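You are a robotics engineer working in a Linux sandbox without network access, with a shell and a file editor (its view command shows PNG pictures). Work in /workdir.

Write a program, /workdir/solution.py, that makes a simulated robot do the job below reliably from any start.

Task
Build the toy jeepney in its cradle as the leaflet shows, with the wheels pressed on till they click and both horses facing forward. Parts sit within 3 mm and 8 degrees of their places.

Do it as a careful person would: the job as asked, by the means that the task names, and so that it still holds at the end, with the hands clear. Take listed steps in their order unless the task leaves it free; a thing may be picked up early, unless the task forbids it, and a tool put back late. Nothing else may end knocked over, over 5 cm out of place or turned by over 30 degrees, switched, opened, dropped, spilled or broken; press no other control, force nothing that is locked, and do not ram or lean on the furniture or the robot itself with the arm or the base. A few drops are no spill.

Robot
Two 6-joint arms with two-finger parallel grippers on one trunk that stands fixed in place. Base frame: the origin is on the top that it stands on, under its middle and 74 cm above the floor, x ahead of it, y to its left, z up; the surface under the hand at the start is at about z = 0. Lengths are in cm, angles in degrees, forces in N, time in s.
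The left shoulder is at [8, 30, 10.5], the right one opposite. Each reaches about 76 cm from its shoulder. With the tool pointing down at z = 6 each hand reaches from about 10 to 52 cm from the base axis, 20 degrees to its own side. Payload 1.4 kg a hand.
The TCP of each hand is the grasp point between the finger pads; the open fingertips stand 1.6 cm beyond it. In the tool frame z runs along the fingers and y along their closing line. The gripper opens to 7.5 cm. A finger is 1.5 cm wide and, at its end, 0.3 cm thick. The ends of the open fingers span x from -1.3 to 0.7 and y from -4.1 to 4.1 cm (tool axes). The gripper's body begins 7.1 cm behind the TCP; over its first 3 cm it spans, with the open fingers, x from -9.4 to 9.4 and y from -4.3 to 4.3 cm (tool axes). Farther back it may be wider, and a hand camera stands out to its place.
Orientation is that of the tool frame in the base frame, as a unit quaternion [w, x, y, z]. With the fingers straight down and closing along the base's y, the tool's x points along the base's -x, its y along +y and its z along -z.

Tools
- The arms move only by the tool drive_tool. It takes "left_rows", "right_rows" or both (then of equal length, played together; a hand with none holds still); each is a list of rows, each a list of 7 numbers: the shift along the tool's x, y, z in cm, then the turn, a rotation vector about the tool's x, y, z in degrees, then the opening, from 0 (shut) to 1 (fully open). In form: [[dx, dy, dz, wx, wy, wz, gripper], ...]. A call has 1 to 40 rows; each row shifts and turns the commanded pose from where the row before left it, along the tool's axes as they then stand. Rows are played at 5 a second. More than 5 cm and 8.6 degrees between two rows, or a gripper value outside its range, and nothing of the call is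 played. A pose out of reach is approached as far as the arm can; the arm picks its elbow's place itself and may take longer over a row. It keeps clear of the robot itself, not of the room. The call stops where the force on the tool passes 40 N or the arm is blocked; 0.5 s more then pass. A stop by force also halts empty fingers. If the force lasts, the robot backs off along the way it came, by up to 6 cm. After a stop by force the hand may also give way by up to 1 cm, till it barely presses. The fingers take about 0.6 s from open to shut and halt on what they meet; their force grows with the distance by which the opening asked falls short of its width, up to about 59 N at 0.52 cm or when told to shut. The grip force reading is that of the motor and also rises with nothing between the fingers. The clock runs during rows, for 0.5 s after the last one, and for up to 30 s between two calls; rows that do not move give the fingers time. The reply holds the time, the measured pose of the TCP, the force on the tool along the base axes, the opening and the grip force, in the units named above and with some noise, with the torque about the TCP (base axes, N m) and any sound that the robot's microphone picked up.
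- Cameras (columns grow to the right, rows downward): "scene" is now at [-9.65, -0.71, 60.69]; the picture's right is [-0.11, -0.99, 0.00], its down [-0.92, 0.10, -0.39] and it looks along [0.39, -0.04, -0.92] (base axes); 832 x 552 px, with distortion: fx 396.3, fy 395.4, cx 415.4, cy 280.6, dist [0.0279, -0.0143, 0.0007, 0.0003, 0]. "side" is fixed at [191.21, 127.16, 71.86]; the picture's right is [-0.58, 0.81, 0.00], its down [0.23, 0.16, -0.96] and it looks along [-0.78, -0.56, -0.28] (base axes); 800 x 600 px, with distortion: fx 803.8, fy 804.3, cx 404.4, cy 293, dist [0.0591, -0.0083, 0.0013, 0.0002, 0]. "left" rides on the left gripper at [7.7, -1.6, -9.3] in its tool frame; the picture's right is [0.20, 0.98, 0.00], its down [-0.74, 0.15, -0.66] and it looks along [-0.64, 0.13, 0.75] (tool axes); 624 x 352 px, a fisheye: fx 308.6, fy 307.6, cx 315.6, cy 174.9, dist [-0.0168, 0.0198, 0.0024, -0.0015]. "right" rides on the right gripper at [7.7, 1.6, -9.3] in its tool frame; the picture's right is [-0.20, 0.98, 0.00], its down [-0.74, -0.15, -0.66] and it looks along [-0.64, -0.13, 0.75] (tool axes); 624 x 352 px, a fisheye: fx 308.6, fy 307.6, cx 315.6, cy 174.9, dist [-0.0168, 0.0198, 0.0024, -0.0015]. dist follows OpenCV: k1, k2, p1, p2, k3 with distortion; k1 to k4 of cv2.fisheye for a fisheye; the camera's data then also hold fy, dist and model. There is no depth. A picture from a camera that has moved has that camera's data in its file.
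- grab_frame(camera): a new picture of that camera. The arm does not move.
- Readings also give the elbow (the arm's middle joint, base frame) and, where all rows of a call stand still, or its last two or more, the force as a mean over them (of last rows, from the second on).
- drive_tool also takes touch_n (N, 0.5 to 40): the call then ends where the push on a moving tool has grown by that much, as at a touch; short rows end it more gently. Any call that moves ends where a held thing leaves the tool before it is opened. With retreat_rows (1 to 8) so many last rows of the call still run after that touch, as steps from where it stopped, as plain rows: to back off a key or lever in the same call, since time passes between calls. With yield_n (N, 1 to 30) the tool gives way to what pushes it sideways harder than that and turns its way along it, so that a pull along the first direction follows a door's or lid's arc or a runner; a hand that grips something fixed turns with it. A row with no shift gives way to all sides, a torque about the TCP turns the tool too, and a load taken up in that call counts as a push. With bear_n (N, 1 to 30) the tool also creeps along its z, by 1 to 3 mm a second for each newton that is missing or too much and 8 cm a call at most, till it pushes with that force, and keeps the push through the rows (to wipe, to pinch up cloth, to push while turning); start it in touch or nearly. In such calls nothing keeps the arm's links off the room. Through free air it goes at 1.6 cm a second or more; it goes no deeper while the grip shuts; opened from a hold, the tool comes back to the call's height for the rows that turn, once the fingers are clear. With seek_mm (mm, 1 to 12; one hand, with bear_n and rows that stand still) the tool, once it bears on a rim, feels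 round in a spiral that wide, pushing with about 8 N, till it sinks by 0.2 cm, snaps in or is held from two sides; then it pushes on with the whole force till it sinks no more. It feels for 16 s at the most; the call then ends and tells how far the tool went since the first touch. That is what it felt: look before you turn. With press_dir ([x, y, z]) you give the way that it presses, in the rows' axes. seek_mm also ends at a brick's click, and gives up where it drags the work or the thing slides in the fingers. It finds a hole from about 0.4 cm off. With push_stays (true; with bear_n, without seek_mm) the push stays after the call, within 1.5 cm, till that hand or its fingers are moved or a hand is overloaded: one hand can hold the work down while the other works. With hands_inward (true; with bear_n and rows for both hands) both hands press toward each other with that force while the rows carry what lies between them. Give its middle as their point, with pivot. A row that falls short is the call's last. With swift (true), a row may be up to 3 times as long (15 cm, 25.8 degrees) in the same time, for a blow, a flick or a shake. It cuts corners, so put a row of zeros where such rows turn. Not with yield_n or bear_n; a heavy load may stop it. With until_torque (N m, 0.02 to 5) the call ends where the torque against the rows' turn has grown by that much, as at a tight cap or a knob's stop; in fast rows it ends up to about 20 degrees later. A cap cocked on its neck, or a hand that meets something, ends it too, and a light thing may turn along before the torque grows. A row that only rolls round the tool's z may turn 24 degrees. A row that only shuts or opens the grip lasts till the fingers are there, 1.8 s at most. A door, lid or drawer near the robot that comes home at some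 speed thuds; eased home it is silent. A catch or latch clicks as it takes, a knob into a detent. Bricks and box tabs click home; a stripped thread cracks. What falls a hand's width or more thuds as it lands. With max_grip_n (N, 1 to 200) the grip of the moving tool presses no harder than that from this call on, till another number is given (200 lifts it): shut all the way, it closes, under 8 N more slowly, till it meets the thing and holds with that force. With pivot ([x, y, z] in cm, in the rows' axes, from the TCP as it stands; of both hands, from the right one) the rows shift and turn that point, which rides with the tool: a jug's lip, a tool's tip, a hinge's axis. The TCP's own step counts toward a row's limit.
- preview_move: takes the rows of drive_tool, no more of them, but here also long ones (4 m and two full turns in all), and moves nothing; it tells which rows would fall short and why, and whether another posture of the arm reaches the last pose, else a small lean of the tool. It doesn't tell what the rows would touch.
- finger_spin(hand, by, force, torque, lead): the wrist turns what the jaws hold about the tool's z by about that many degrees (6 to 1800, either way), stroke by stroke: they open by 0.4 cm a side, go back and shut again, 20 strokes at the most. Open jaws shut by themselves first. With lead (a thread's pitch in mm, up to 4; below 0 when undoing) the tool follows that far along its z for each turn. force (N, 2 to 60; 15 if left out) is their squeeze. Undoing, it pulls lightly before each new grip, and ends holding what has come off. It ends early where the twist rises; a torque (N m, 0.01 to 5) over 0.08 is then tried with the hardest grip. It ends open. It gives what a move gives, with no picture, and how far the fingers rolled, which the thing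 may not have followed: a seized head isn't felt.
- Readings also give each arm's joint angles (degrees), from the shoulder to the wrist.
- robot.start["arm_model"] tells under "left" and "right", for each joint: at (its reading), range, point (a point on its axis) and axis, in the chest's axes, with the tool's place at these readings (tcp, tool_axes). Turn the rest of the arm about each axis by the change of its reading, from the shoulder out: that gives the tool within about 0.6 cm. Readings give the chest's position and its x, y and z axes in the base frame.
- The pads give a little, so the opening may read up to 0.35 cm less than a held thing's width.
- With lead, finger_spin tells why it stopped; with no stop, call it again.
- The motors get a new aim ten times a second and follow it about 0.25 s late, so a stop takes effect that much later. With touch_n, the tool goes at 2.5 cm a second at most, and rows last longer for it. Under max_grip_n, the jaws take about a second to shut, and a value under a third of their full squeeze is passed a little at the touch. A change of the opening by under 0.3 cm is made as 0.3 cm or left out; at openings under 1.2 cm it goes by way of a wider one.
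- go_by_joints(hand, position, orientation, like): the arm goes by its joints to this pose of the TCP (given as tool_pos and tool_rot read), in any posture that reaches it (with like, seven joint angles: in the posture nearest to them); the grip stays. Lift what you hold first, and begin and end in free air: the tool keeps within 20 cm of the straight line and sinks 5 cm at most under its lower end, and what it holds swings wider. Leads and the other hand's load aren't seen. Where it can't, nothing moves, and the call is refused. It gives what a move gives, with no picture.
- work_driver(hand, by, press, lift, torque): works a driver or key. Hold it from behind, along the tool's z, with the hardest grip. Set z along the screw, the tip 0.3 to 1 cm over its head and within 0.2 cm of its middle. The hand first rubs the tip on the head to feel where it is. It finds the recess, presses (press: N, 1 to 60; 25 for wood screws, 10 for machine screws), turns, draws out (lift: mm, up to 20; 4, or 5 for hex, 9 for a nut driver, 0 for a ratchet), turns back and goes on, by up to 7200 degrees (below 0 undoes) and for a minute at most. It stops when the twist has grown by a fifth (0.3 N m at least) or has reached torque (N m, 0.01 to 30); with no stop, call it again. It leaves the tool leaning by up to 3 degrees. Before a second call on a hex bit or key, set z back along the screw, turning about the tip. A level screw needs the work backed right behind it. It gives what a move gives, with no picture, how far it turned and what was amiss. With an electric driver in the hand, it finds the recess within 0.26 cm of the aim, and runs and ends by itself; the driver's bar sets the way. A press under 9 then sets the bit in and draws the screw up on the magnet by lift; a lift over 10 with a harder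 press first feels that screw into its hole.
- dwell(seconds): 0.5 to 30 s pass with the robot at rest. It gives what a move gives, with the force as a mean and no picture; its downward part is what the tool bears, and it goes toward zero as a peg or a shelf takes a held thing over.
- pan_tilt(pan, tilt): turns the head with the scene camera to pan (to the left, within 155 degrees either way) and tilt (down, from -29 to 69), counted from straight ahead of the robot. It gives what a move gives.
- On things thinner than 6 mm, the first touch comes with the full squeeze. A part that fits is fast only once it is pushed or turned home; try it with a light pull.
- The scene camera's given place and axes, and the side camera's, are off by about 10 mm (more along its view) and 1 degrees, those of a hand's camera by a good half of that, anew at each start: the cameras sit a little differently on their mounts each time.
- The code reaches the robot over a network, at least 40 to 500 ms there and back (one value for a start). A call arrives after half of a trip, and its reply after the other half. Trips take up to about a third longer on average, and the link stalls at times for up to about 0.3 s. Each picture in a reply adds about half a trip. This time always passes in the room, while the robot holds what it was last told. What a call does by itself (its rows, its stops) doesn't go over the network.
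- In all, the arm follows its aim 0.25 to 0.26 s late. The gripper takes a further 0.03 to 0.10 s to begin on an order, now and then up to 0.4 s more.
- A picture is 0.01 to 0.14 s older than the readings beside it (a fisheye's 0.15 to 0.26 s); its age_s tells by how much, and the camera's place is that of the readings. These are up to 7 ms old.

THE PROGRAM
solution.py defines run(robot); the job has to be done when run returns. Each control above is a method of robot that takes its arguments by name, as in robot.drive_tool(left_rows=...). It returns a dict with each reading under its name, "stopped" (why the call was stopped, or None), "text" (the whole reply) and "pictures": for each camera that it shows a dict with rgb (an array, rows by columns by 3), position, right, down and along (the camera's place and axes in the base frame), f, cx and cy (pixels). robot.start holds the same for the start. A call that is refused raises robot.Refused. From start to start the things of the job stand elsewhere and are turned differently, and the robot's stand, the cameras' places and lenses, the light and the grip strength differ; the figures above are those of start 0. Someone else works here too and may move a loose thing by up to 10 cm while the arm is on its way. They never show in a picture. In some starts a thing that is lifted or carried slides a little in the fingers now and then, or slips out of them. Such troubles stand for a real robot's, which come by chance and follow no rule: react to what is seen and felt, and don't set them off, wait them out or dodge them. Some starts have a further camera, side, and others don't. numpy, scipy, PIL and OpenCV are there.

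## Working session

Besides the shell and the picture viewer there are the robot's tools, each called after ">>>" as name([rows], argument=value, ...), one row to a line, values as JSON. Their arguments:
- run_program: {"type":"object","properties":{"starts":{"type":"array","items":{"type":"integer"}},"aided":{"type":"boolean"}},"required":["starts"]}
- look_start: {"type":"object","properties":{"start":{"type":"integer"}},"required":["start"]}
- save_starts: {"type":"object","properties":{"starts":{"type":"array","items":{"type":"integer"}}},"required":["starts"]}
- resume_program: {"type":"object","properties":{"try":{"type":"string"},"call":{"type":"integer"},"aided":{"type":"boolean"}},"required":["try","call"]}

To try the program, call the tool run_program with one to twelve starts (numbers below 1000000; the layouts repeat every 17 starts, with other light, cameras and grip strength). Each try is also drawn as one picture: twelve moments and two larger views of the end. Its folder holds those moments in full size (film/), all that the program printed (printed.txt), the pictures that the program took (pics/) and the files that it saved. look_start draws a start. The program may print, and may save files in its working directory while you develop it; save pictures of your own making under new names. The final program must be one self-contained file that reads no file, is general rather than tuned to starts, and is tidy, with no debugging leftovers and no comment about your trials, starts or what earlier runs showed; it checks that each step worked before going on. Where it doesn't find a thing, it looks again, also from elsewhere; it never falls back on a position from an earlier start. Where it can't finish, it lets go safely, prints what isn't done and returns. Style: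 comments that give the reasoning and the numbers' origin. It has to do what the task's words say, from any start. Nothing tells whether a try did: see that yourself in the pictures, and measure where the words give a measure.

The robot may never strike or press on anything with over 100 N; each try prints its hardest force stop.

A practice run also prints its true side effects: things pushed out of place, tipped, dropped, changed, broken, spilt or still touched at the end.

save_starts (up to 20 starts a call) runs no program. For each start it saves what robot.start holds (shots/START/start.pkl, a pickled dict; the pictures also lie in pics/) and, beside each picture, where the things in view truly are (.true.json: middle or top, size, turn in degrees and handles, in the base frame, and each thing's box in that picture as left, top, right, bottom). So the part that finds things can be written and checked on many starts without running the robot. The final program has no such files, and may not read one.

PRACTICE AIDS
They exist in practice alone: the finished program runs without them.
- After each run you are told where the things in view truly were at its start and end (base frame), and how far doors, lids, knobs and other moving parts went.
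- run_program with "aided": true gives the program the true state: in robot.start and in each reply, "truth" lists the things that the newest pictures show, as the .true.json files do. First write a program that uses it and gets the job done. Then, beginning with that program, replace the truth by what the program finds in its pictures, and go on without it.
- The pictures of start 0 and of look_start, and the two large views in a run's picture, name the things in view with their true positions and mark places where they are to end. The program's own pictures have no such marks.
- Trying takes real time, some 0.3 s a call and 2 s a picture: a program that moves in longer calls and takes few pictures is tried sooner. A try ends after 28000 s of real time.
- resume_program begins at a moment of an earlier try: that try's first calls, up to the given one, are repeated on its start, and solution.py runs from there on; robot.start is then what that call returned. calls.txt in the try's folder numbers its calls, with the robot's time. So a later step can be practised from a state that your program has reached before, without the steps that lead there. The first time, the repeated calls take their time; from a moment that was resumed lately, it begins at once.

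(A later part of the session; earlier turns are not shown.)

```bash
cd /workdir; ls; wc -l src/*.py; cat sol_main.py; cat devrun.py
```

```text
__pycache__
cal1.pkl
cal1.py
cal2.py
cal3.pkl
cal3.py
crop.py
dev.py
devrun.py
gen1.py
gen2.py
kerr.py
kin.py
lay.py
load.py
mont.py
o1.txt
o2.txt
ov.py
par.pkl
path1.pkl
path2.pkl
pics
pm.py
rec.py
rect.py
runs
shots
sol_main.py
solution.py
src
start0
t1.py
t10.py
t11.py
t12.py
t13.py
t14.py
t15.py
t2.py
t3.py
t4.py
t5.py
t6.py
t7.py
t8.py
t9.py
v
vis0.py
   169 src/a_geom.py
   134 src/b_kit.py
   236 src/c_vision.py
    75 src/d_arm.py
   164 src/e_belief.py
   172 src/f_world.py
   124 src/g_plan.py
   133 src/h_arm.py
    99 src/i_grips.py
   169 src/j_planner.py
   189 src/k_scout.py
   248 src/l_builder.py
  1912 total
import sys; sys.path.insert(0,'/workdir')
import devrun
from devrun import *
def run(robot):
    R=begin(robot); B=Builder(R); B.survey()
    for k,(part,seat) in enumerate(B.steps()):
        save(B,k)
        try: B.mount(part,seat)
        except Exception as e:
            log(traceback.format_exc()); print(k,part.kind,repr(e))
            if not isinstance(e,Setback) or any(a.load for a in B.arms.values()): break
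"""Development harness: logging, overlays, checkpoints."""
import load,pickle,time,os,traceback
from load import *
class Rec:
    def __init__(s,robot): s.r=robot; s.start=robot.start; s.Refused=robot.Refused; s.n=0; s.truth={}; s.clock=0; s.f=open('rec.pkl','wb'); s.note(robot.start); pickle.dump(('start',None,robot.start),s.f)
    def note(s,r):
        s.clock=r.get('clock',s.clock)
        if 'truth' in r: s.truth=r['truth']
    def __getattr__(s,k):
        if k.startswith('__'): raise AttributeError(k)
        def call(**a):
            r=getattr(s.r,k)(**a); s.n+=1; s.note(r); pickle.dump((k,a,r),s.f); s.f.flush(); return r
        return call
LOG=None; R=None
def log(*a): print(*a,file=LOG,flush=True)
def f(v,n=2): return ' '.join(f'{x:.{n}f}' for x in np.ravel(v))
def fT(T): d=untwist(T); return f(d[:3])+' | '+f(d[3:]/DEG,1)
TRK=[]
def vs_truth(B,things):
    """believed minus true middle, in the chassis frame"""
    ch=[t for t in R.truth if 'chassis' in t['name']]
    if ch: R.ch=ch[0]
    if not things or 'ch' not in R.__dict__: return ''
    C=flat(*R.ch['centre'][:2],R.ch['yaw']*DEG); th=things[0]; c=[t for t in R.truth if NAMES.get(t['name'])==th.kind]
    if not c or not th.known: return ''
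    p=apply(inv(B.chassis.pose)@th.pose,th.shape.centre)-(B.chassis.shape.centre[0],0,0); t=min(c,key=lambda t:np.linalg.norm(apply(inv(C),t['centre'])-p))
    return '|| true '+f(apply(inv(C),t['centre']),1)+f" yaw {t['yaw']-R.ch['yaw']:.0f} err "+f(p-apply(inv(C),t['centre']))+('' if R.ch['centre'][2]==3.8 else f" CHASSIS z {R.ch['centre'][2]}")
def hook(what,*a):
    t=f'{R.n:4d} {R.clock:6.1f}'
    if what=='play':
        arm,rows,o=a; r=arm.reply; n=arm.name; extra=[l for l in r['text'].split('\n') if not l.startswith(('left','right','clock','chest','head','truth'))]
        log(t,n[0],f'rows {len(rows)}',{k:v for k,v in o.items() if k!='press_dir'} or '','lag',fT(inv(arm.reading)@arm.command),'F',f(r[n+'_ft_force'],0),'w',arm.width,r['stopped'] or '',' '.join(extra)[:300])
    elif what=='track':
        W,shot,th,m,found=a
        if m.length: TRK.append(f"{getattr(th,'kind','hand')}{'' if found else '!'} {m.score:.2f}/{m.surprise:.1f}/{m.length:.0f}")
    elif what=='look':
        B,shot,things,found=a; log(t,'  look',', '.join(TRK),vs_truth(B,things)); TRK.clear()
        pickle.dump((shot.view.image.clip(0,255).astype(np.uint8),shot.hand.lens,[(sh.solids,T) for sh,T in B.world.scene(shot.hand)]),open(f'o{R.n:04d}.pkl','wb'))
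    elif what=='fit':
        W,shot,th,m,place=a; log(t,'  fit',th.kind,f(m.lying[:2,3],0),f'{yaw_of(m.lying)/DEG:.0f} {m.score:.2f}/{m.evidence:.1f}')
    elif what=='move':
        B,m=a; TRK.clear(); log(t,'MOVE',m.part.kind,m.hand.name,f'cost {m.cost:.1f}','grip',fT(m.grip),'skew',f(rotvec(m.skew[:3,:3])/DEG,0),'to',getattr(m.seat and m.seat.holder,'kind','table'))
    elif what=='gripped':
        B,arm,m=a; log(t,'  gripped',arm.width,'of',m.width,'off',fT(inv(m.part.pose@m.grip@m.skew)@arm.hand.pose))
    elif what in('seated','hover'):
        B,arm,seat=a; log(t,'  '+what,fT(inv(seat_pose(seat))@arm.load.pose),'in hand',fT(arm.load.local))
    elif what=='left':
        B,part,seat=a; log(t,'  LEFT',part.kind,fT(inv(seat_pose(seat))@part.pose))
    else: log(t,'  ',what,*[x if isinstance(x,(str,int)) else f(x) for x in a if isinstance(x,(str,int,float,np.ndarray))])
def begin(robot):
    global LOG,R
    LOG=open('log.txt','w'); R=Rec(robot); TR['hook']=hook; return R
def save(B,name):
    for a in B.arms.values(): a.robot=None; a.reply={k:v for k,v in a.reply.items() if k not in('pictures','truth')}
    pickle.dump((B,R.n),open(f'ck_{name}.pkl','wb')); log('CHECKPOINT',name,'call',R.n)
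    for a in B.arms.values(): a.robot=R
def restore(path):
    B,R.n=pickle.load(open(path,'rb'))
    for a in B.arms.values(): a.robot=R
    return B
```

```bash
cd /workdir; cat src/a_geom.py src/b_kit.py
```

```text
import collections
import functools
import itertools

import cv2
import numpy as np
from scipy.sparse.csgraph import dijkstra
from scipy.spatial import cKDTree
from scipy.spatial.transform import Rotation

# ----------------------------------------------------------------------------------------------
# Poses are 4 x 4 matrices; lengths are in cm and angles in radians unless a name says degrees.
# ----------------------------------------------------------------------------------------------
DEG = np.pi / 180
UP = np.array([0.0, 0.0, 1.0])


def rot(v):
    return cv2.Rodrigues(np.asarray(v, float))[0]


def rotvec(R):
    return Rotation.from_matrix(R).as_rotvec()


def pose(R=None, p=(0, 0, 0)):
    T = np.eye(4)
    if R is not None:
        T[:3, :3] = R
    T[:3, 3] = p
    return T


def shift(x, y=None, z=None):
    return pose(None, x if y is None else (x, y, z))


def flat(x, y, yaw, z=0.0):
    return pose(rot([0, 0, yaw]), (x, y, z))


def inv(T):
    return pose(T[:3, :3].T, -T[:3, :3].T @ T[:3, 3])


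def apply(T, P):
    return np.asarray(P) @ T[:3, :3].T + T[:3, 3]


def twist(d):
    """The pose for a small step d = (shift, rotation vector)."""
    return pose(rot(d[3:]), d[:3])


def untwist(T):
    return np.r_[T[:3, 3], rotvec(T[:3, :3])]


def adjoint(T):
    """Turns a small step in T's own axes into the same step in the axes that T is given in."""
    R = T[:3, :3]
    return np.block([[R, np.cross(T[:3, 3], R.T).T], [np.zeros((3, 3)), R]])


def yaw_of(T):
    return np.arctan2(T[1, 0] - T[0, 1], T[0, 0] + T[1, 1])


def unit(v):
    return v / (np.linalg.norm(v, axis=-1, keepdims=True) + 1e-12)


# ----------------------------------------------------------------------------------------------
# Shapes: every thing is a union of convex solids, each with a colour class.
# ----------------------------------------------------------------------------------------------
TABLE, BLACK, CHROME, WOOD, RED, YELLOW, BLUE, GREEN, ANY, FINGER, PAPER, LIGHT = range(12)


def prism(outline, axis, lo, hi, colour, far=None, smooth=False):
    """An outline in the two other axes, drawn out along `axis`; `far` is its shape at `hi`."""
    rings = [np.insert(np.array(o, float), axis, v, axis=1)
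             for o, v in ((outline, lo), (outline if far is None else far, hi))]
    return rings[0], rings[1], colour, smooth


def box(x0, x1, y0, y1, z0, z1, colour):
    return prism([(x0, y0), (x1, y0), (x1, y1), (x0, y1)], 2, z0, z1, colour)


def rod(centre, radius, axis, lo, hi, colour, far=None, sides=12):
    a = (np.arange(sides) + 0.5) * 2 * np.pi / sides
    ring = np.c_[np.cos(a), np.sin(a)] / np.sqrt(np.cos(np.pi / sides))
    return prism(centre + radius * ring, axis, lo, hi, colour,
                 centre + (far or radius) * ring, smooth=True)


def socket(x, y, half_x, half_y, wall, z0, z1, colour):
    """Four walls round an opening of the given half sizes."""
    X, Y = half_x + wall, half_y + wall
    return [box(x - X, x + X, y + s * half_y, y + s * Y, z0, z1, colour) for s in (-1, 1)] + \
           [box(x + s * half_x, x + s * X, y - half_y, y + half_y, z0, z1, colour) for s in (-1, 1)]


def moved(solids, T):
    return [(apply(T, a), apply(T, b), *rest) for a, b, *rest in solids]


class Shape:
    """The faces of some solids, for casting rays, and their edges, for matching with pictures."""

    def __init__(self, solids):
        self.solids = solids
        normals, offsets, colours, first, edges = [], [], [], [], []
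        for index, (a, b, colour, smooth) in enumerate(solids):
            n, k = len(a), sum(map(len, normals))
            a1, b1 = np.roll(a, -1, 0), np.roll(b, -1, 0)
            N = unit(np.vstack([np.cross(b1 - a, b - a1), np.cross(a, a1).sum(0), np.cross(b, b1).sum(0)]))
            on = np.vstack([(a + a1 + b + b1) / 4, a.mean(0), b.mean(0)])
            N *= np.sign(((on - (a + b).mean(0) / 2) * N).sum(1))[:, None]
            normals.append(N)
            offsets.append((N * on).sum(1))
            colours += [colour] * (n + 2)
            first.append(k)
            for i in range(n):
                edges += [(a[i], a1[i], k + i, k + n, False, index), (b[i], b1[i], k + i, k + n + 1, False, index),
                          (a[i], b[i], k + i, k + (i - 1) % n, smooth, index)]
        self.normal, self.offset = np.vstack(normals), np.concatenate(offsets)
        self.colour, self.first = np.array(colours), np.array(first + [len(colours)])
        self.a, self.b, self.face1, self.face2, self.smooth, self.owner = map(np.array, zip(*edges))
        corners = [np.vstack(s[:2]) for s in solids]
        self.lo, self.hi = np.array([c.min(0) for c in corners]), np.array([c.max(0) for c in corners])
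        self.centre = (self.lo.min(0) + self.hi.max(0)) / 2
        self.radius = np.linalg.norm(self.hi.max(0) - self.centre)

    def cast(self, eye, rays):
        """Distance to the first face that each unit ray meets (inf for none), and that face."""
        depth, face = np.full(len(rays), np.inf), np.zeros(len(rays), int)
        step = 1 / (rays.T + 1e-12)
        near, far = np.zeros((len(self.lo), len(rays))), np.inf
        for k in range(3):
            t0, t1 = np.outer(self.lo[:, k] - eye[k], step[k]), np.outer(self.hi[:, k] - eye[k], step[k])
            near, far = np.maximum(near, np.minimum(t0, t1)), np.minimum(far, np.maximum(t0, t1))
        in_bounds = near <= far
        for s in np.flatnonzero(in_bounds.any(1)):
            i, f = np.flatnonzero(in_bounds[s]), slice(self.first[s], self.first[s + 1])
            slope = rays[i] @ self.normal[f].T + 1e-12
            t = (self.offset[f] - self.normal[f] @ eye) / slope
            entries = np.where(slope < 0, t, -np.inf)
            entry = entries.max(1)
            hit = (entry < np.where(slope > 0, t, np.inf).min(1)) & (entry > 0) & (entry < depth[i])
            depth[i[hit]], face[i[hit]] = entry[hit], entries[hit].argmax(1) + self.first[s]
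        return depth, face

    def distance(self, P):
        """Distance of points from the shape: exact for boxes, else it errs on the small side."""
        to_faces = np.maximum.reduceat(P @ self.normal.T - self.offset, self.first[:-1], axis=1)
        to_box = sum(np.maximum(np.abs(P[:, k, None] - (lo + hi) / 2) - (hi - lo) / 2, 0) ** 2
                     for k, (lo, hi) in enumerate(zip(self.lo.T, self.hi.T)))
        return np.where(to_faces > 0, np.maximum(to_faces, np.sqrt(to_box)), to_faces).min(1)

    def skin(self):
        """Points along all edges, about a centimetre apart."""
        spacing = 1.2
        counts = np.ceil(np.linalg.norm(self.b - self.a, axis=1) / spacing).astype(int) + 1
        P = np.vstack([np.linspace(a, b, n) for a, b, n in zip(self.a, self.b, counts)])
        cells = np.rint(P / (0.7 * spacing))
        outer_first = np.argsort(-np.linalg.norm(P - self.centre, axis=1))
        return P[outer_first][np.unique(cells[outer_first], axis=0, return_index=True)[1]]


# ----------------------------------------------------------------------------------------------
# The kit, as measured from close pictures. Each part's frame has the jeepney's front towards -x
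# and z = 0 at its underside; a wheel's origin is its middle, with the hub towards +y.
# ----------------------------------------------------------------------------------------------
SIDES = (-1, 1)
DECK, RAIL_TOP, WALL = 4.78, 5.52, 0.22
AXLES_X, AXLE_Z, AXLE_TIP, COLLAR = (-8.9, 7.1), 3.0, 5.4, 4.33
BOARD_TOP = 0.8


def chassis_solids():
    solids = [box(-12.5, 12.33, -4.21, 4.21, 3.7, DECK, BLACK),
              box(-13.31, -12.76, -4.4, 4.4, 3.41, 4.46, CHROME),      # bumper
              box(12.33, 13.41, -1.7, 1.7, 3.75, 3.95, CHROME),        # rear step
              box(-11.55, 11.37, -2.6, 2.6, 0, 1.94, WOOD),            # cradle
              box(-11.55, 11.37, -2.6, 2.6, 1.94, 3.7, ANY)]
    solids += socket(-4.41, 0, 0.48, 3.18, WALL, DECK, RAIL_TOP, CHROME)
    for s in SIDES:
        solids += socket(4.2, s * 3.54, 7.63, 0.47, WALL, DECK, RAIL_TOP, CHROME)
        for x in AXLES_X:
            solids += [box(x - 0.75, x + 0.75, s * 2.6, s * 4.2, 2.25, 3.7, BLACK),
                       rod((x, AXLE_Z), 0.59, 1, s * 4.2, s * COLLAR, CHROME),
                       rod((x, AXLE_Z), 0.28, 1, s * COLLAR, s * AXLE_TIP, CHROME, 0.24, 8)]
    for peg in [(2.2, 1.95), (2.2, -1.95), (9.2, 1.95), (9.2, -1.95), (-10.6, 0), (-6.8, 0)]:
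        solids += [rod(peg, 0.29, 2, DECK, 5.39, WOOD, sides=10), rod(peg, 0.29, 2, 5.39, 5.62, WOOD, 0.18, 10)]
    return solids


def board_slots(side):
    """Kind, place and half opening of the slots in the parts board on that side of the chassis."""
    def slot(kind, x, y, degrees, z, half):
        return kind, flat(x, side * y, degrees * DEG, z), half
    hub_out = 0 if side > 0 else 180
    return [slot("wheel", -8.5, -4.0, hub_out, 3.0, (1.76, 0.84)), slot("wheel", 0, -4.0, hub_out, 3.0, (1.76, 0.84)),
            slot("panel", -4.0, 4.0, 0, BOARD_TOP, (7.66, 0.49)),
            slot("horse", 9.55, 4.8, 90 * side, BOARD_TOP, (0.48, 1.04)),
            slot("windscreen", 9.5, -3.0, 0, BOARD_TOP, (0.5, 3.2))]


def board_solids(side):
    solids = [box(-12.42, 12.42, -6.43, 6.43, 0, BOARD_TOP, WOOD)]
    for _, T, half in board_slots(side):
        solids += socket(*T[:2, 3], *half, WALL, BOARD_TOP, 1.52, WOOD)
    return solids


def bonnet_solids():
    solids = [box(-3.47, 3.57, -2.73, 2.73, 0, 3.31, RED), box(-3.63, -3.47, -1.49, 1.49, 0.53, 2.9, ANY)]
    for s in SIDES:
        solids += [box(-2.86, 2.71, s * 2.73, s * 5.59, 0.78, 1.02, YELLOW),
                   rod((s * 2.16, 2.2), 0.47, 0, -3.75, -3.47, CHROME)]
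        solids += socket(-1.79, s * 1.6, 1.02, 0.51, 0.2, 3.31, 4.02, CHROME)
    return solids


def roof_solids():
    solids = [box(-8.94, 8.94, -4.28, 4.28, 0.54, 1.16, BLUE), box(-2.61, 5.26, -1.93, 1.93, 1.16, 2.9, WOOD)]
    solids += [box(x - 0.13, x + 0.13, -1.95, 1.95, 1.16, 2.92, BLACK) for x in (-0.9, 3.53)]
    solids += socket(-7.25, 0, 0.48, 2.8, WALL, 1.16, 1.76, CHROME)
    for s in SIDES:
        solids += [box(-8.59, 9.0, s * 4.04, s * 4.29, 0, 0.54, YELLOW),
                   box(-5.65, 8.29, s * 3.84, s * 4.15, 1.16, 1.63, CHROME)]
    return solids


def panel_solids():
    bands = [(0, 0.8, ANY), (0.8, 2.23, RED), (2.23, 2.55, YELLOW), (2.55, 3.18, CHROME), (5.47, 6.17, YELLOW)]
    return [box(-7.46, 7.46, -0.33, 0.33, *band) for band in bands] + \
           [box(x - 0.25, x + 0.25, -0.33, 0.33, 3.18, 5.47, CHROME) for x in (-7.21, -3.6, 0, 3.6, 7.21)]


def windscreen_solids():
    return [box(-0.33, 0.33, -3.03, 3.03, 0, 3.61, RED), box(-0.33, 0.33, -3.03, 3.03, 5.65, 6.15, RED),
            box(-0.1, 0.1, -2.7, 2.7, 3.61, 5.65, ANY)] + \
           [box(-0.33, 0.33, y - 0.18, y + 0.18, 3.61, 5.65, CHROME) for y in (-2.85, 0, 2.85)]


def wheel_solids():
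    shoulders = [rod((0, 0), 2.18, 1, s * 0.5, s * 0.67, BLACK, 1.92, 24) for s in SIDES]
    return [rod((0, 0), 2.18, 1, -0.5, 0.5, BLACK, sides=24), *shoulders,
            rod((0, 0), 1.33, 1, 0.67, 0.7, YELLOW, sides=16), rod((0, 0), 0.79, 1, 0.7, 0.73, CHROME)]


def horse_solids():
    outlines = [[(-1.05, 0.55), (-0.6, 0.55), (-0.6, 1.4), (-1.05, 1.4)],      # forelegs
                [(0.5, 0.55), (0.9, 0.55), (0.9, 1.4), (0.5, 1.4)],            # hind legs
                [(-1.05, 1.4), (0.9, 1.4), (0.9, 2.35), (-1.05, 2.35)],        # body
                [(-1.05, 2.35), (-0.3, 2.35), (-0.9, 3.52), (-1.12, 2.8)],     # neck
                [(-1.7, 2.9), (-1.45, 2.6), (-1.12, 2.8), (-0.9, 3.52)],       # head
                [(0.9, 1.8), (1.38, 1.25), (1.42, 1.55), (0.9, 2.25)]]         # tail
    return [box(-0.9, 0.9, -0.38, 0.38, 0, 0.55, CHROME)] + [prism(o, 1, -0.29, 0.29, CHROME) for o in outlines]


SHAPES = {kind: Shape(solids) for kind, solids in {
    "chassis": chassis_solids(), "left board": board_solids(1), "right board": board_solids(-1),
    "bonnet": bonnet_solids(), "roof": roof_solids(), "panel": panel_solids(),
    "windscreen": windscreen_solids(), "horse": horse_solids(), "wheel": wheel_solids(),
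    "bench": [box(-4.97, 4.97, -0.78, 0.78, 0, 1.23, WOOD), box(-4.91, 4.91, -0.74, 0.74, 1.23, 2.12, GREEN)],
    "sign": [box(-0.33, 0.33, -2.56, 2.56, 0, 2.59, YELLOW)],
    "leaflet": [prism([(-9.65, 0), (9.65, 0), (5.6, 26.5), (5.3, 26.5)], 1, -21, 21, PAPER)],
}.items()}


def resting(kind, degrees):
    """The pose of a part that lies on the table over the origin, turned by this rotation vector."""
    shape, R = SHAPES[kind], rot(np.array(degrees) * DEG)
    middle = R @ shape.centre
    return pose(R, (-middle[0], -middle[1], -(shape.a @ R[2]).min()))


# The robot's own bodies that show in pictures: the fingers' slides, an arm's foot, the head's pole.
SLIDES = Shape([box(-9.0, 0.6, -4.5, 4.5, -9.0, -6.2, FINGER)])
FOOT = Shape([box(-3.8, 3.8, -10.2, 10.2, 0, 0.6, FINGER), rod((0, 0), 5.2, 2, 0.6, 14, FINGER)])
POLE = Shape([rod((0, 0), 4.6, 2, 0, 4.5, ANY), rod((0, 0), 3.4, 2, 4.5, 11, FINGER),
              prism([(-3, -2), (1.5, -2), (1.5, 2), (-3, 2)], 2, 11, 66, FINGER,
                    [(-17, -2), (-12, -2), (-12, 2), (-17, 2)])])


OPEN = 7.5
PAD = np.array([-0.1, 0, 0.9])      # the point between the pads, near their tips, that goes on a part


def hand_shape(width):
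    """Both fingers in the tool frame: wedges with a straight front edge at +x."""
    sections = [(1.6, -0.68, 0, 0.29), (-1.04, -2.92, 0.06, 0.73), (-4.7, -6.25, 0.3, 2.25), (-6.6, -8.6, 0.3, 2.6)]
    solids = []
    for s in SIDES:
        rings = [[(x, s * (width / 2 + y)) for x, y in ((0.54, inner), (0.54, outer), (back, outer), (back, inner))]
                 for _, back, inner, outer in sections]
        solids += [prism(rings[k], 2, sections[k][0], sections[k + 1][0], FINGER, rings[k + 1]) for k in range(3)]
    return Shape(solids)
```

```bash
cd /workdir; cat src/c_vision.py src/d_arm.py
```

```text
# ----------------------------------------------------------------------------------------------
# Pictures. A thing's pose is found by laying the edges of its shape on those in a hand camera's
# picture. A "scene" is a list of (shape, pose in the camera's frame), the thing sought first.
# ----------------------------------------------------------------------------------------------
QUARTER_TURN = np.array([[0.0, 1], [-1, 0]])
IMAGE_CIRCLE = 325      # px; the fisheye's picture is black outside this radius
TABLE_TINT = np.array([0.91, 1, 0.92])


def ramp(x, zero, one):
    return np.clip((x - zero) / (one - zero), 0, 1)


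def colour_classes(image):
    """How well each pixel suits each colour class, for a picture with the table at 200."""
    hue, sat, val = cv2.split(cv2.cvtColor(cv2.GaussianBlur(image, (0, 0), 0.6) + 4, cv2.COLOR_RGB2HSV))

    def near(centre, inner, outer):
        return ramp(np.abs((hue - centre + 180) % 360 - 180), outer, inner)
    dark = ramp(val, 135, 85) * ramp(sat * val, 32, 18)
    classes = {TABLE: near(120, 45, 70) * ramp(sat, 0.5, 0.35) * ramp(val, 45, 90),
               BLACK: dark, FINGER: dark, LIGHT: 1 - dark, ANY: np.full_like(val, 0.5),
               CHROME: 0.25 + 0.45 * ramp(val, 60, 130) * ramp(sat, 0.5, 0.25),
               WOOD: near(34, 7, 16) * ramp(sat, 0.22, 0.38) * ramp(val, 25, 50) * ramp(sat, 0.95, 0.75),
               RED: near(2, 12, 22) * ramp(sat, 0.25, 0.45) * ramp(val, 25, 50),
               YELLOW: near(48, 7, 14) * ramp(sat, 0.28, 0.45) * ramp(val, 35, 70),
               BLUE: near(222, 20, 35) * ramp(sat, 0.15, 0.35) * ramp(val, 15, 35),
               GREEN: near(140, 20, 35) * ramp(sat, 0.3, 0.48) * ramp(val, 15, 35),
               PAPER: near(25, 35, 55) * ramp(sat, 0.36, 0.26) * ramp(val, 85, 120)}
    return (255 * np.stack([classes[c] for c in sorted(classes)], -1)).astype(np.uint8)


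class Lens:
    def __init__(self, picture):
        self.size = np.array(picture["rgb"].shape[1::-1])
        self.focal, self.centre = np.array([picture["f"], picture["fy"]]), np.array([picture["cx"], picture["cy"]])
        self.stretch = np.r_[np.asarray(picture["dist"])[::-1], 1]

    def project(self, P):
        r = np.hypot(P[..., 0], P[..., 1]) + 1e-9
        angle = np.arctan2(r, P[..., 2])
        return (angle * np.polyval(self.stretch, angle ** 2) / r)[..., None] * P[..., :2] * self.focal + self.centre

    def rays(self, pixels):
        u = (pixels - self.centre) / self.focal
        angle = r = np.linalg.norm(u, axis=-1) + 1e-9
        for _ in range(3):
            angle = r / np.polyval(self.stretch, angle ** 2)
        return np.concatenate([u * (np.sin(angle) / r)[..., None], np.cos(angle)[..., None]], -1)

    def shows(self, pixels, margin=5):
        return ((pixels > margin) & (pixels < self.size - 1 - margin)).all(-1) & \
               (np.linalg.norm(pixels - self.centre, axis=-1) < IMAGE_CIRCLE + 5 - margin)

    def flow(self, T, P):
        """How the pixels of a body's points P move with a small step of its pose T."""
        seen = apply(T, P)
        shifts = np.stack([self.project(seen + 1e-3 * axis) - self.project(seen) for axis in T[:3, :3].T], -1) * 1e3
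        return np.concatenate([shifts, np.cross(P[:, None], shifts)], -1)


class View(Lens):
    def __init__(self, picture):
        super().__init__(picture)
        # Exposure and colour cast vary; the lit part of the pale green table sets them right.
        image = picture["rgb"].astype(np.float32)
        spots = cv2.GaussianBlur(image, (0, 0), 2)[::4, ::4].reshape(-1, 3)
        red, green, blue = spots.T
        table = spots[(green > 1.01 * np.maximum(red, blue)) & (green < 1.3 * red) & (green > 70)]
        if len(table) > 100:
            lit = np.median(table[table[:, 1] >= np.percentile(table[:, 1], 60)], axis=0)
            image *= (200 / lit[1] * np.clip(TABLE_TINT * lit[1] / lit, 0.9, 1.1)).astype(np.float32)
        self.image = image
        self.classes = {0: colour_classes(self.image)}

    def suits(self, pixels, colours, blur=0):
        if blur not in self.classes:
            self.classes[blur] = cv2.blur(self.classes[0], (2 * blur + 1, 2 * blur + 1))
        x, y = np.moveaxis(np.clip(pixels + 0.5, 0, self.size - 1).astype(int), -1, 0)
        return self.classes[blur][y, x, colours] / np.float32(255)

    def colours(self, pixels):
        return cv2.remap(self.image, pixels.astype(np.float32), None, cv2.INTER_LINEAR,
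                         borderMode=cv2.BORDER_REPLICATE)


def cast(scene, rays):
    """For each ray: distance, index in the scene, colour class and normal of what it meets."""
    n = len(rays)
    depth, who, colour, normal = np.full(n, 1e3), np.full(n, -1), np.full(n, TABLE), np.zeros((n, 3))
    for index, (shape, T) in enumerate(scene):
        centre = apply(T, shape.centre)
        along = rays @ centre
        i = np.flatnonzero((centre @ centre - along ** 2 < shape.radius ** 2) & (along > -shape.radius))
        if len(i):
            d, face = shape.cast(inv(T)[:3, 3], rays[i] @ T[:3, :3])
            nearer = d < depth[i]
            i, face = i[nearer], face[nearer]
            depth[i], who[i], colour[i] = d[nearer], index, shape.colour[face]
            normal[i] = shape.normal[face] @ T[:3, :3].T
    return depth, who, colour, normal


class Edges:
    """Points on the edges of a scene's first thing that should show, about `gap` pixels apart."""

    def __init__(self, lens, scene, gap, most=400):
        shape, T = scene[0]
        facing = shape.normal @ inv(T)[:3, 3] > shape.offset
        one, other = facing[shape.face1], facing[shape.face2]
        shown = np.where(shape.smooth, one != other, one | other)
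        A, B = apply(T, shape.a[shown]), apply(T, shape.b[shown])
        ends = np.r_[0, np.cumsum(np.linalg.norm(unit(A) - unit(B), axis=1) * lens.focal[0])]
        gap = max(gap, ends[-1] / (3 * most))
        marks = np.arange(gap / 2, ends[-1], gap)
        k = np.searchsorted(ends, marks) - 1
        P = A[k] + (B - A)[k] * ((marks - ends[k]) / np.diff(ends)[k])[:, None]
        pixels = lens.project(P)
        normal = unit(lens.project(P + 0.01 * unit(B - A)[k]) - pixels) @ QUARTER_TURN
        keep = lens.shows(pixels) & (P[:, 2] > 1)
        P, pixels, normal = P[keep], pixels[keep], normal[keep]

        # Rays just either side tell whether an edge is hidden, and which colours meet at it.
        def beside(offset):
            hits = cast(scene, lens.rays(np.vstack([pixels - offset * normal, pixels + offset * normal])))
            return (h.reshape(2, len(pixels), *h.shape[1:]) for h in hits)
        depth, who, colour, face = beside(0.7)
        distance = np.linalg.norm(P, axis=1)
        slack = 0.2 + distance / 200
        own = (who == 0) & (np.abs(depth - distance) < slack)
        step = (colour[0] != colour[1]) | ((face[0] * face[1]).sum(1) < 0.8) | (np.ptp(depth, axis=0) > 2 * slack)
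        keep = own.any(0) & (depth.min(0) > distance - slack) & step
        self.points, pixels, normal, colour = apply(inv(T), P[keep]), pixels[keep], normal[keep], colour[:, keep]

        # Creases may not show at all, thin stripes blur and chrome takes any colour: they count less.
        _, _, farther, _ = beside(2.5)
        self.plain = colour[0] != colour[1]
        broad = (farther == colour).all(0) & ~np.isin(colour, (CHROME, ANY)).any(0)
        self.trust = np.where(self.plain, np.where(broad, 1, 0.35), 0.12)
        self.length = self.trust.sum() * gap
        colour[(colour == TABLE) & (colour[::-1] == FINGER)] = LIGHT    # the room may be behind a finger
        self.pixels, self.normal, self.colour = pixels, normal, colour
        self.flow = lens.flow(T, self.points)
        self.across = np.einsum("na,nak->nk", self.normal, self.flow)

    def doubt(self, cov):
        """How far (px) the edges may be off for this covariance of the pose."""
        return np.sqrt(np.einsum("nak,kl,nal->", self.flow, cov, self.flow) / len(self.flow))

    def find(self, view, reach):
        """For each point, the offset (px) and quality (0..1) of the best edge within `reach`."""
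        offsets = np.arange(-reach - 1.5, reach + 1.6, 0.5)
        line = self.pixels[:, None] + offsets[:, None] * self.normal[:, None]
        profile = sum(view.colours(line + side * (self.normal @ QUARTER_TURN)[:, None]) for side in (-1.5, 0, 1.5)) / 3
        change = profile[:, 4:] - profile[:, :-4] + profile[:, 3:-1] - profile[:, 1:-3]
        strength = np.linalg.norm(change, axis=2) / 1.5
        before, here, after = strength[:, :-2], strength[:, 1:-1], strength[:, 2:]
        offsets, line = offsets[3:-3], line[:, 3:-3]
        peak = offsets + 0.25 * (before - after) / np.minimum(before - 2 * here + after, -1e-6)
        quality = ((here >= before) & (here > after)) / (1 + ((10 + 0.06 * profile[:, 3:-3].mean(2)) / (here + 1e-6)) ** 2)

        # The right colours have to lie on the right sides, and black is darker than all else.
        (aa, ab), (ba, bb) = [[view.suits(line + side * self.normal[:, None], colour[:, None])
                               for side in (-2, 2)] for colour in self.colour]
        quality *= (0.1 + np.sqrt(aa * bb)) * np.where(aa - ab + bb - ba < -0.1, 0.1, 1)
        dark = np.isin(self.colour, (BLACK, FINGER)).astype(int)
        quality *= np.where((dark[0] - dark[1])[:, None] * change[:, 1:-1].sum(2) < 0, 0.1, 1)
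        best = np.arange(len(line)), (quality * np.exp(-(offsets / reach) ** 2)).argmax(1)
        return np.clip(peak[best], -reach, reach), quality[best]


def rough_step(view, scene, cov, rng):
    """Searches within `cov` for the step that best brings the colours to their sides of the edges.
    Gives the step, its merit (0..1) and the width (px) of the edges that were used."""
    edges = Edges(view, scene, 3, most=130)
    use = edges.plain
    if use.sum() < 6:
        return np.zeros(6), 0, 0
    pixels, normal, flow, (inner, outer) = edges.pixels[use], edges.normal[use], edges.flow[use], edges.colour[:, use]
    blur = int(np.clip(min(edges.doubt(cov) / 3, pixels.std(0).mean() / 5), 1, 5))
    mean, spread, stiffness = np.zeros(6), 2 * cov, np.linalg.inv(cov)
    for count in (400, 150, 150, 150, 150):
        steps = np.vstack([mean, mean + rng.standard_normal((count, 6)) @ np.linalg.cholesky(spread).T])
        moved = pixels + (steps @ flow.reshape(-1, 6).T).reshape(len(steps), -1, 2)
        merit = (view.suits(moved - (blur + 0.5) * normal, inner, blur) *
                 view.suits(moved + (blur + 0.5) * normal, outer, blur)) @ edges.trust[use] / edges.trust[use].sum()
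        best = steps[np.argsort(0.001 * ((steps @ stiffness) * steps).sum(1) - merit)[:20]]
        mean, spread = best.mean(0), 0.8 * np.cov(best.T) + 0.2 * spread
    return best[0], merit.max(), blur


class Match:
    """The pose of a scene's first thing, which is expected there within the covariance `cov`."""
    LEAST = 10          # edge points needed to say anything
    EDGE_ERROR = 0.6    # px; neighbouring points share their errors, so at most 40 count in full

    def __init__(self, view, scene, cov):
        (shape, start), others = scene[0], scene[1:]
        self.pose, self.score, self.length = start, 0, 0
        edges = Edges(view, scene, 3)
        if len(edges.pixels) < self.LEAST:
            return
        doubt, rng, scale = edges.doubt(cov), np.random.default_rng(0), 1
        if edges.length < 15 + 4 * doubt:       # a scrap of a thing fits in too many places
            return
        while doubt * scale > 2.5:
            step, _, blur = rough_step(view, [(shape, self.pose)] + others, cov * scale ** 2, rng)
            self.pose, scale = self.pose @ twist(step), min(scale / 3, 1.5 * blur / doubt)

        stiffness = np.linalg.inv(cov)
        for reach in (5, 3.5, 2.5) if doubt > 1.2 else (3.5, 2.5):
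            if self.pose is not start:
                edges = Edges(view, [(shape, self.pose)] + others, 3)
            if len(edges.pixels) < self.LEAST:
                return
            offset, quality = edges.find(view, reach)
            weight = quality * np.sqrt(edges.trust)
            weight *= min(1, 40 / (weight.sum() + 1e-9)) / self.EDGE_ERROR ** 2
            so_far, step = untwist(inv(start) @ self.pose), np.zeros(6)
            for _ in range(5):
                robust = weight / (1 + (3 * (offset - edges.across @ step) / reach) ** 2) ** 2
                self.info = (edges.across.T * robust) @ edges.across
                step = np.linalg.solve(self.info + stiffness, edges.across.T @ (robust * offset) - stiffness @ so_far)
            self.pose = self.pose @ twist(step)
        fits = quality * np.exp(-(offset - edges.across @ step) ** 2 / 2)
        self.step = untwist(inv(start) @ self.pose)
        self.surprise = np.sqrt(self.step @ stiffness @ self.step)      # in standard deviations
        self.score = np.average(fits, weights=edges.trust)
        self.length = edges.length

    @property
    def evidence(self):
        """Edges that are laid anywhere on a busy picture score up to about 0.25."""
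        return (self.score - 0.25) * np.sqrt(self.length)


# ----------------------------------------------------------------------------------------------
# Kinematics. Joints here are (slew, shoulder, elbow, pitch, swing, roll), alike for both arms,
# with swing 0 for a straight wrist. The lengths are those of robot.start["arm_model"].
# ----------------------------------------------------------------------------------------------
SHOULDER, UPPER_ARM, WRIST = (2.0, 10.5), 26.4, 7.4
FOREARM, FOREARM_RISE = np.hypot(24.5, 6.0), np.arctan2(6.0, 24.5)
WRIST_IN_TOOL = np.array([-4.41, 0, -16.63])
LEVEL_TOOL = np.array([[0.0, 0, 1], [0, 1, 0], [-1, 0, 0]])


def turns(axis, angles):
    R = np.zeros((len(angles), 3, 3))
    i, j = (axis + 1) % 3, (axis + 2) % 3
    R[:, axis, axis] = 1
    R[:, i, i] = R[:, j, j] = np.cos(angles)
    R[:, j, i], R[:, i, j] = np.sin(angles), -np.sin(angles)
    return R


class Linkage:
    """Forward and inverse kinematics of one arm, for many postures at once."""

    def __init__(self, model):
        used = [0, 1, 3, 4, 5, 6]
        self.foot = np.r_[model["point"][0][:2], 0.0]
        spans = np.array(model["range"])[used] - np.array([0, 0, 0, 0, 90, 0])[:, None]
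        spans[0] *= model["axis"][0][2]
        self.low, self.high = np.sort(spans * DEG, axis=1).T

    def forward(self, q):
        """Tool poses; the places of shoulder, elbow, pitch joint and wrist; the swing axis."""
        q = np.atleast_2d(q)
        slew = turns(2, q[:, 0])
        forearm, pitch = q[:, 1] + q[:, 2] - np.pi / 2 - FOREARM_RISE, q[:, 1:4].sum(1) - np.pi / 2
        joints = [self.foot + slew @ np.array([SHOULDER[0], 0, SHOULDER[1]])]
        for length, dip in ((UPPER_ARM, q[:, 1] - np.pi / 2), (FOREARM, forearm), (WRIST, pitch)):
            link = slew @ turns(1, dip)
            joints.append(joints[-1] + length * link[:, :, 0])
        T = np.tile(np.eye(4), (len(q), 1, 1))
        T[:, :3, :3] = link @ turns(2, q[:, 4]) @ turns(0, q[:, 5]) @ LEVEL_TOOL
        T[:, :3, 3] = joints[-1] - T[:, :3, :3] @ WRIST_IN_TOOL
        return T, np.stack(joints, 1), link[:, :, 2]

    def inverse(self, T, bias=0):
        """Joint readings for tool poses, if the joints stand `bias` beyond them; and their room."""
        T = np.reshape(T, (-1, 4, 4))
        w = T[:, :3, 3] + T[:, :3, :3] @ WRIST_IN_TOOL - self.foot
        middle = (self.low[0] + self.high[0]) / 2
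        slew = (np.arctan2(w[:, 1], w[:, 0]) - middle + np.pi) % (2 * np.pi) + middle - np.pi
        R = turns(2, -slew) @ T[:, :3, :3] @ LEVEL_TOOL.T
        pitch, swing = np.arctan2(-R[:, 2, 0], R[:, 0, 0]), np.arcsin(np.clip(R[:, 1, 0], -1, 1))
        roll = np.arctan2(-R[:, 1, 2], R[:, 1, 1])
        out = np.hypot(w[:, 0], w[:, 1]) - WRIST * np.cos(pitch) - SHOULDER[0]
        up = w[:, 2] + WRIST * np.sin(pitch) - SHOULDER[1]
        cos_bend = (out ** 2 + up ** 2 - UPPER_ARM ** 2 - FOREARM ** 2) / (2 * UPPER_ARM * FOREARM)
        bend = np.arccos(np.clip(cos_bend, -1, 1))
        shoulder = np.arctan2(out, up) - np.arctan2(FOREARM * np.sin(bend), UPPER_ARM + FOREARM * np.cos(bend))
        elbow = bend + FOREARM_RISE
        q = np.c_[slew, shoulder, elbow, pitch + np.pi / 2 - shoulder - elbow, swing, roll]
        return q - bias, np.where(np.abs(cos_bend) < 1, self.room(q - bias), -1)

    def jacobian(self, q):
        """How the tool moves, in its own axes, with each joint."""
        nearby = self.forward(q + 1e-4 * np.eye(7, 6, -1))[0]
        steps = inv(nearby[0]) @ nearby[1:] * 1e4
        return np.c_[steps[:, :3, 3], steps[:, [2, 0, 1], [1, 2, 0]]].T

    def room(self, q):
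        """Distance (rad) from the limits. A straight elbow counts as one, and so does a wrist within
        7 cm of the slew axis, where small steps of the tool ask for great ones of that joint."""
        forearm, pitch = q[:, 1] + q[:, 2] - FOREARM_RISE, q[:, 1:4].sum(1)
        out = SHOULDER[0] + UPPER_ARM * np.sin(q[:, 1]) + FOREARM * np.sin(forearm) + WRIST * np.sin(pitch)
        return np.c_[q - self.low, self.high - q, (q[:, 2] - FOREARM_RISE) / 3, (out - 7) / 15].min(1)
```

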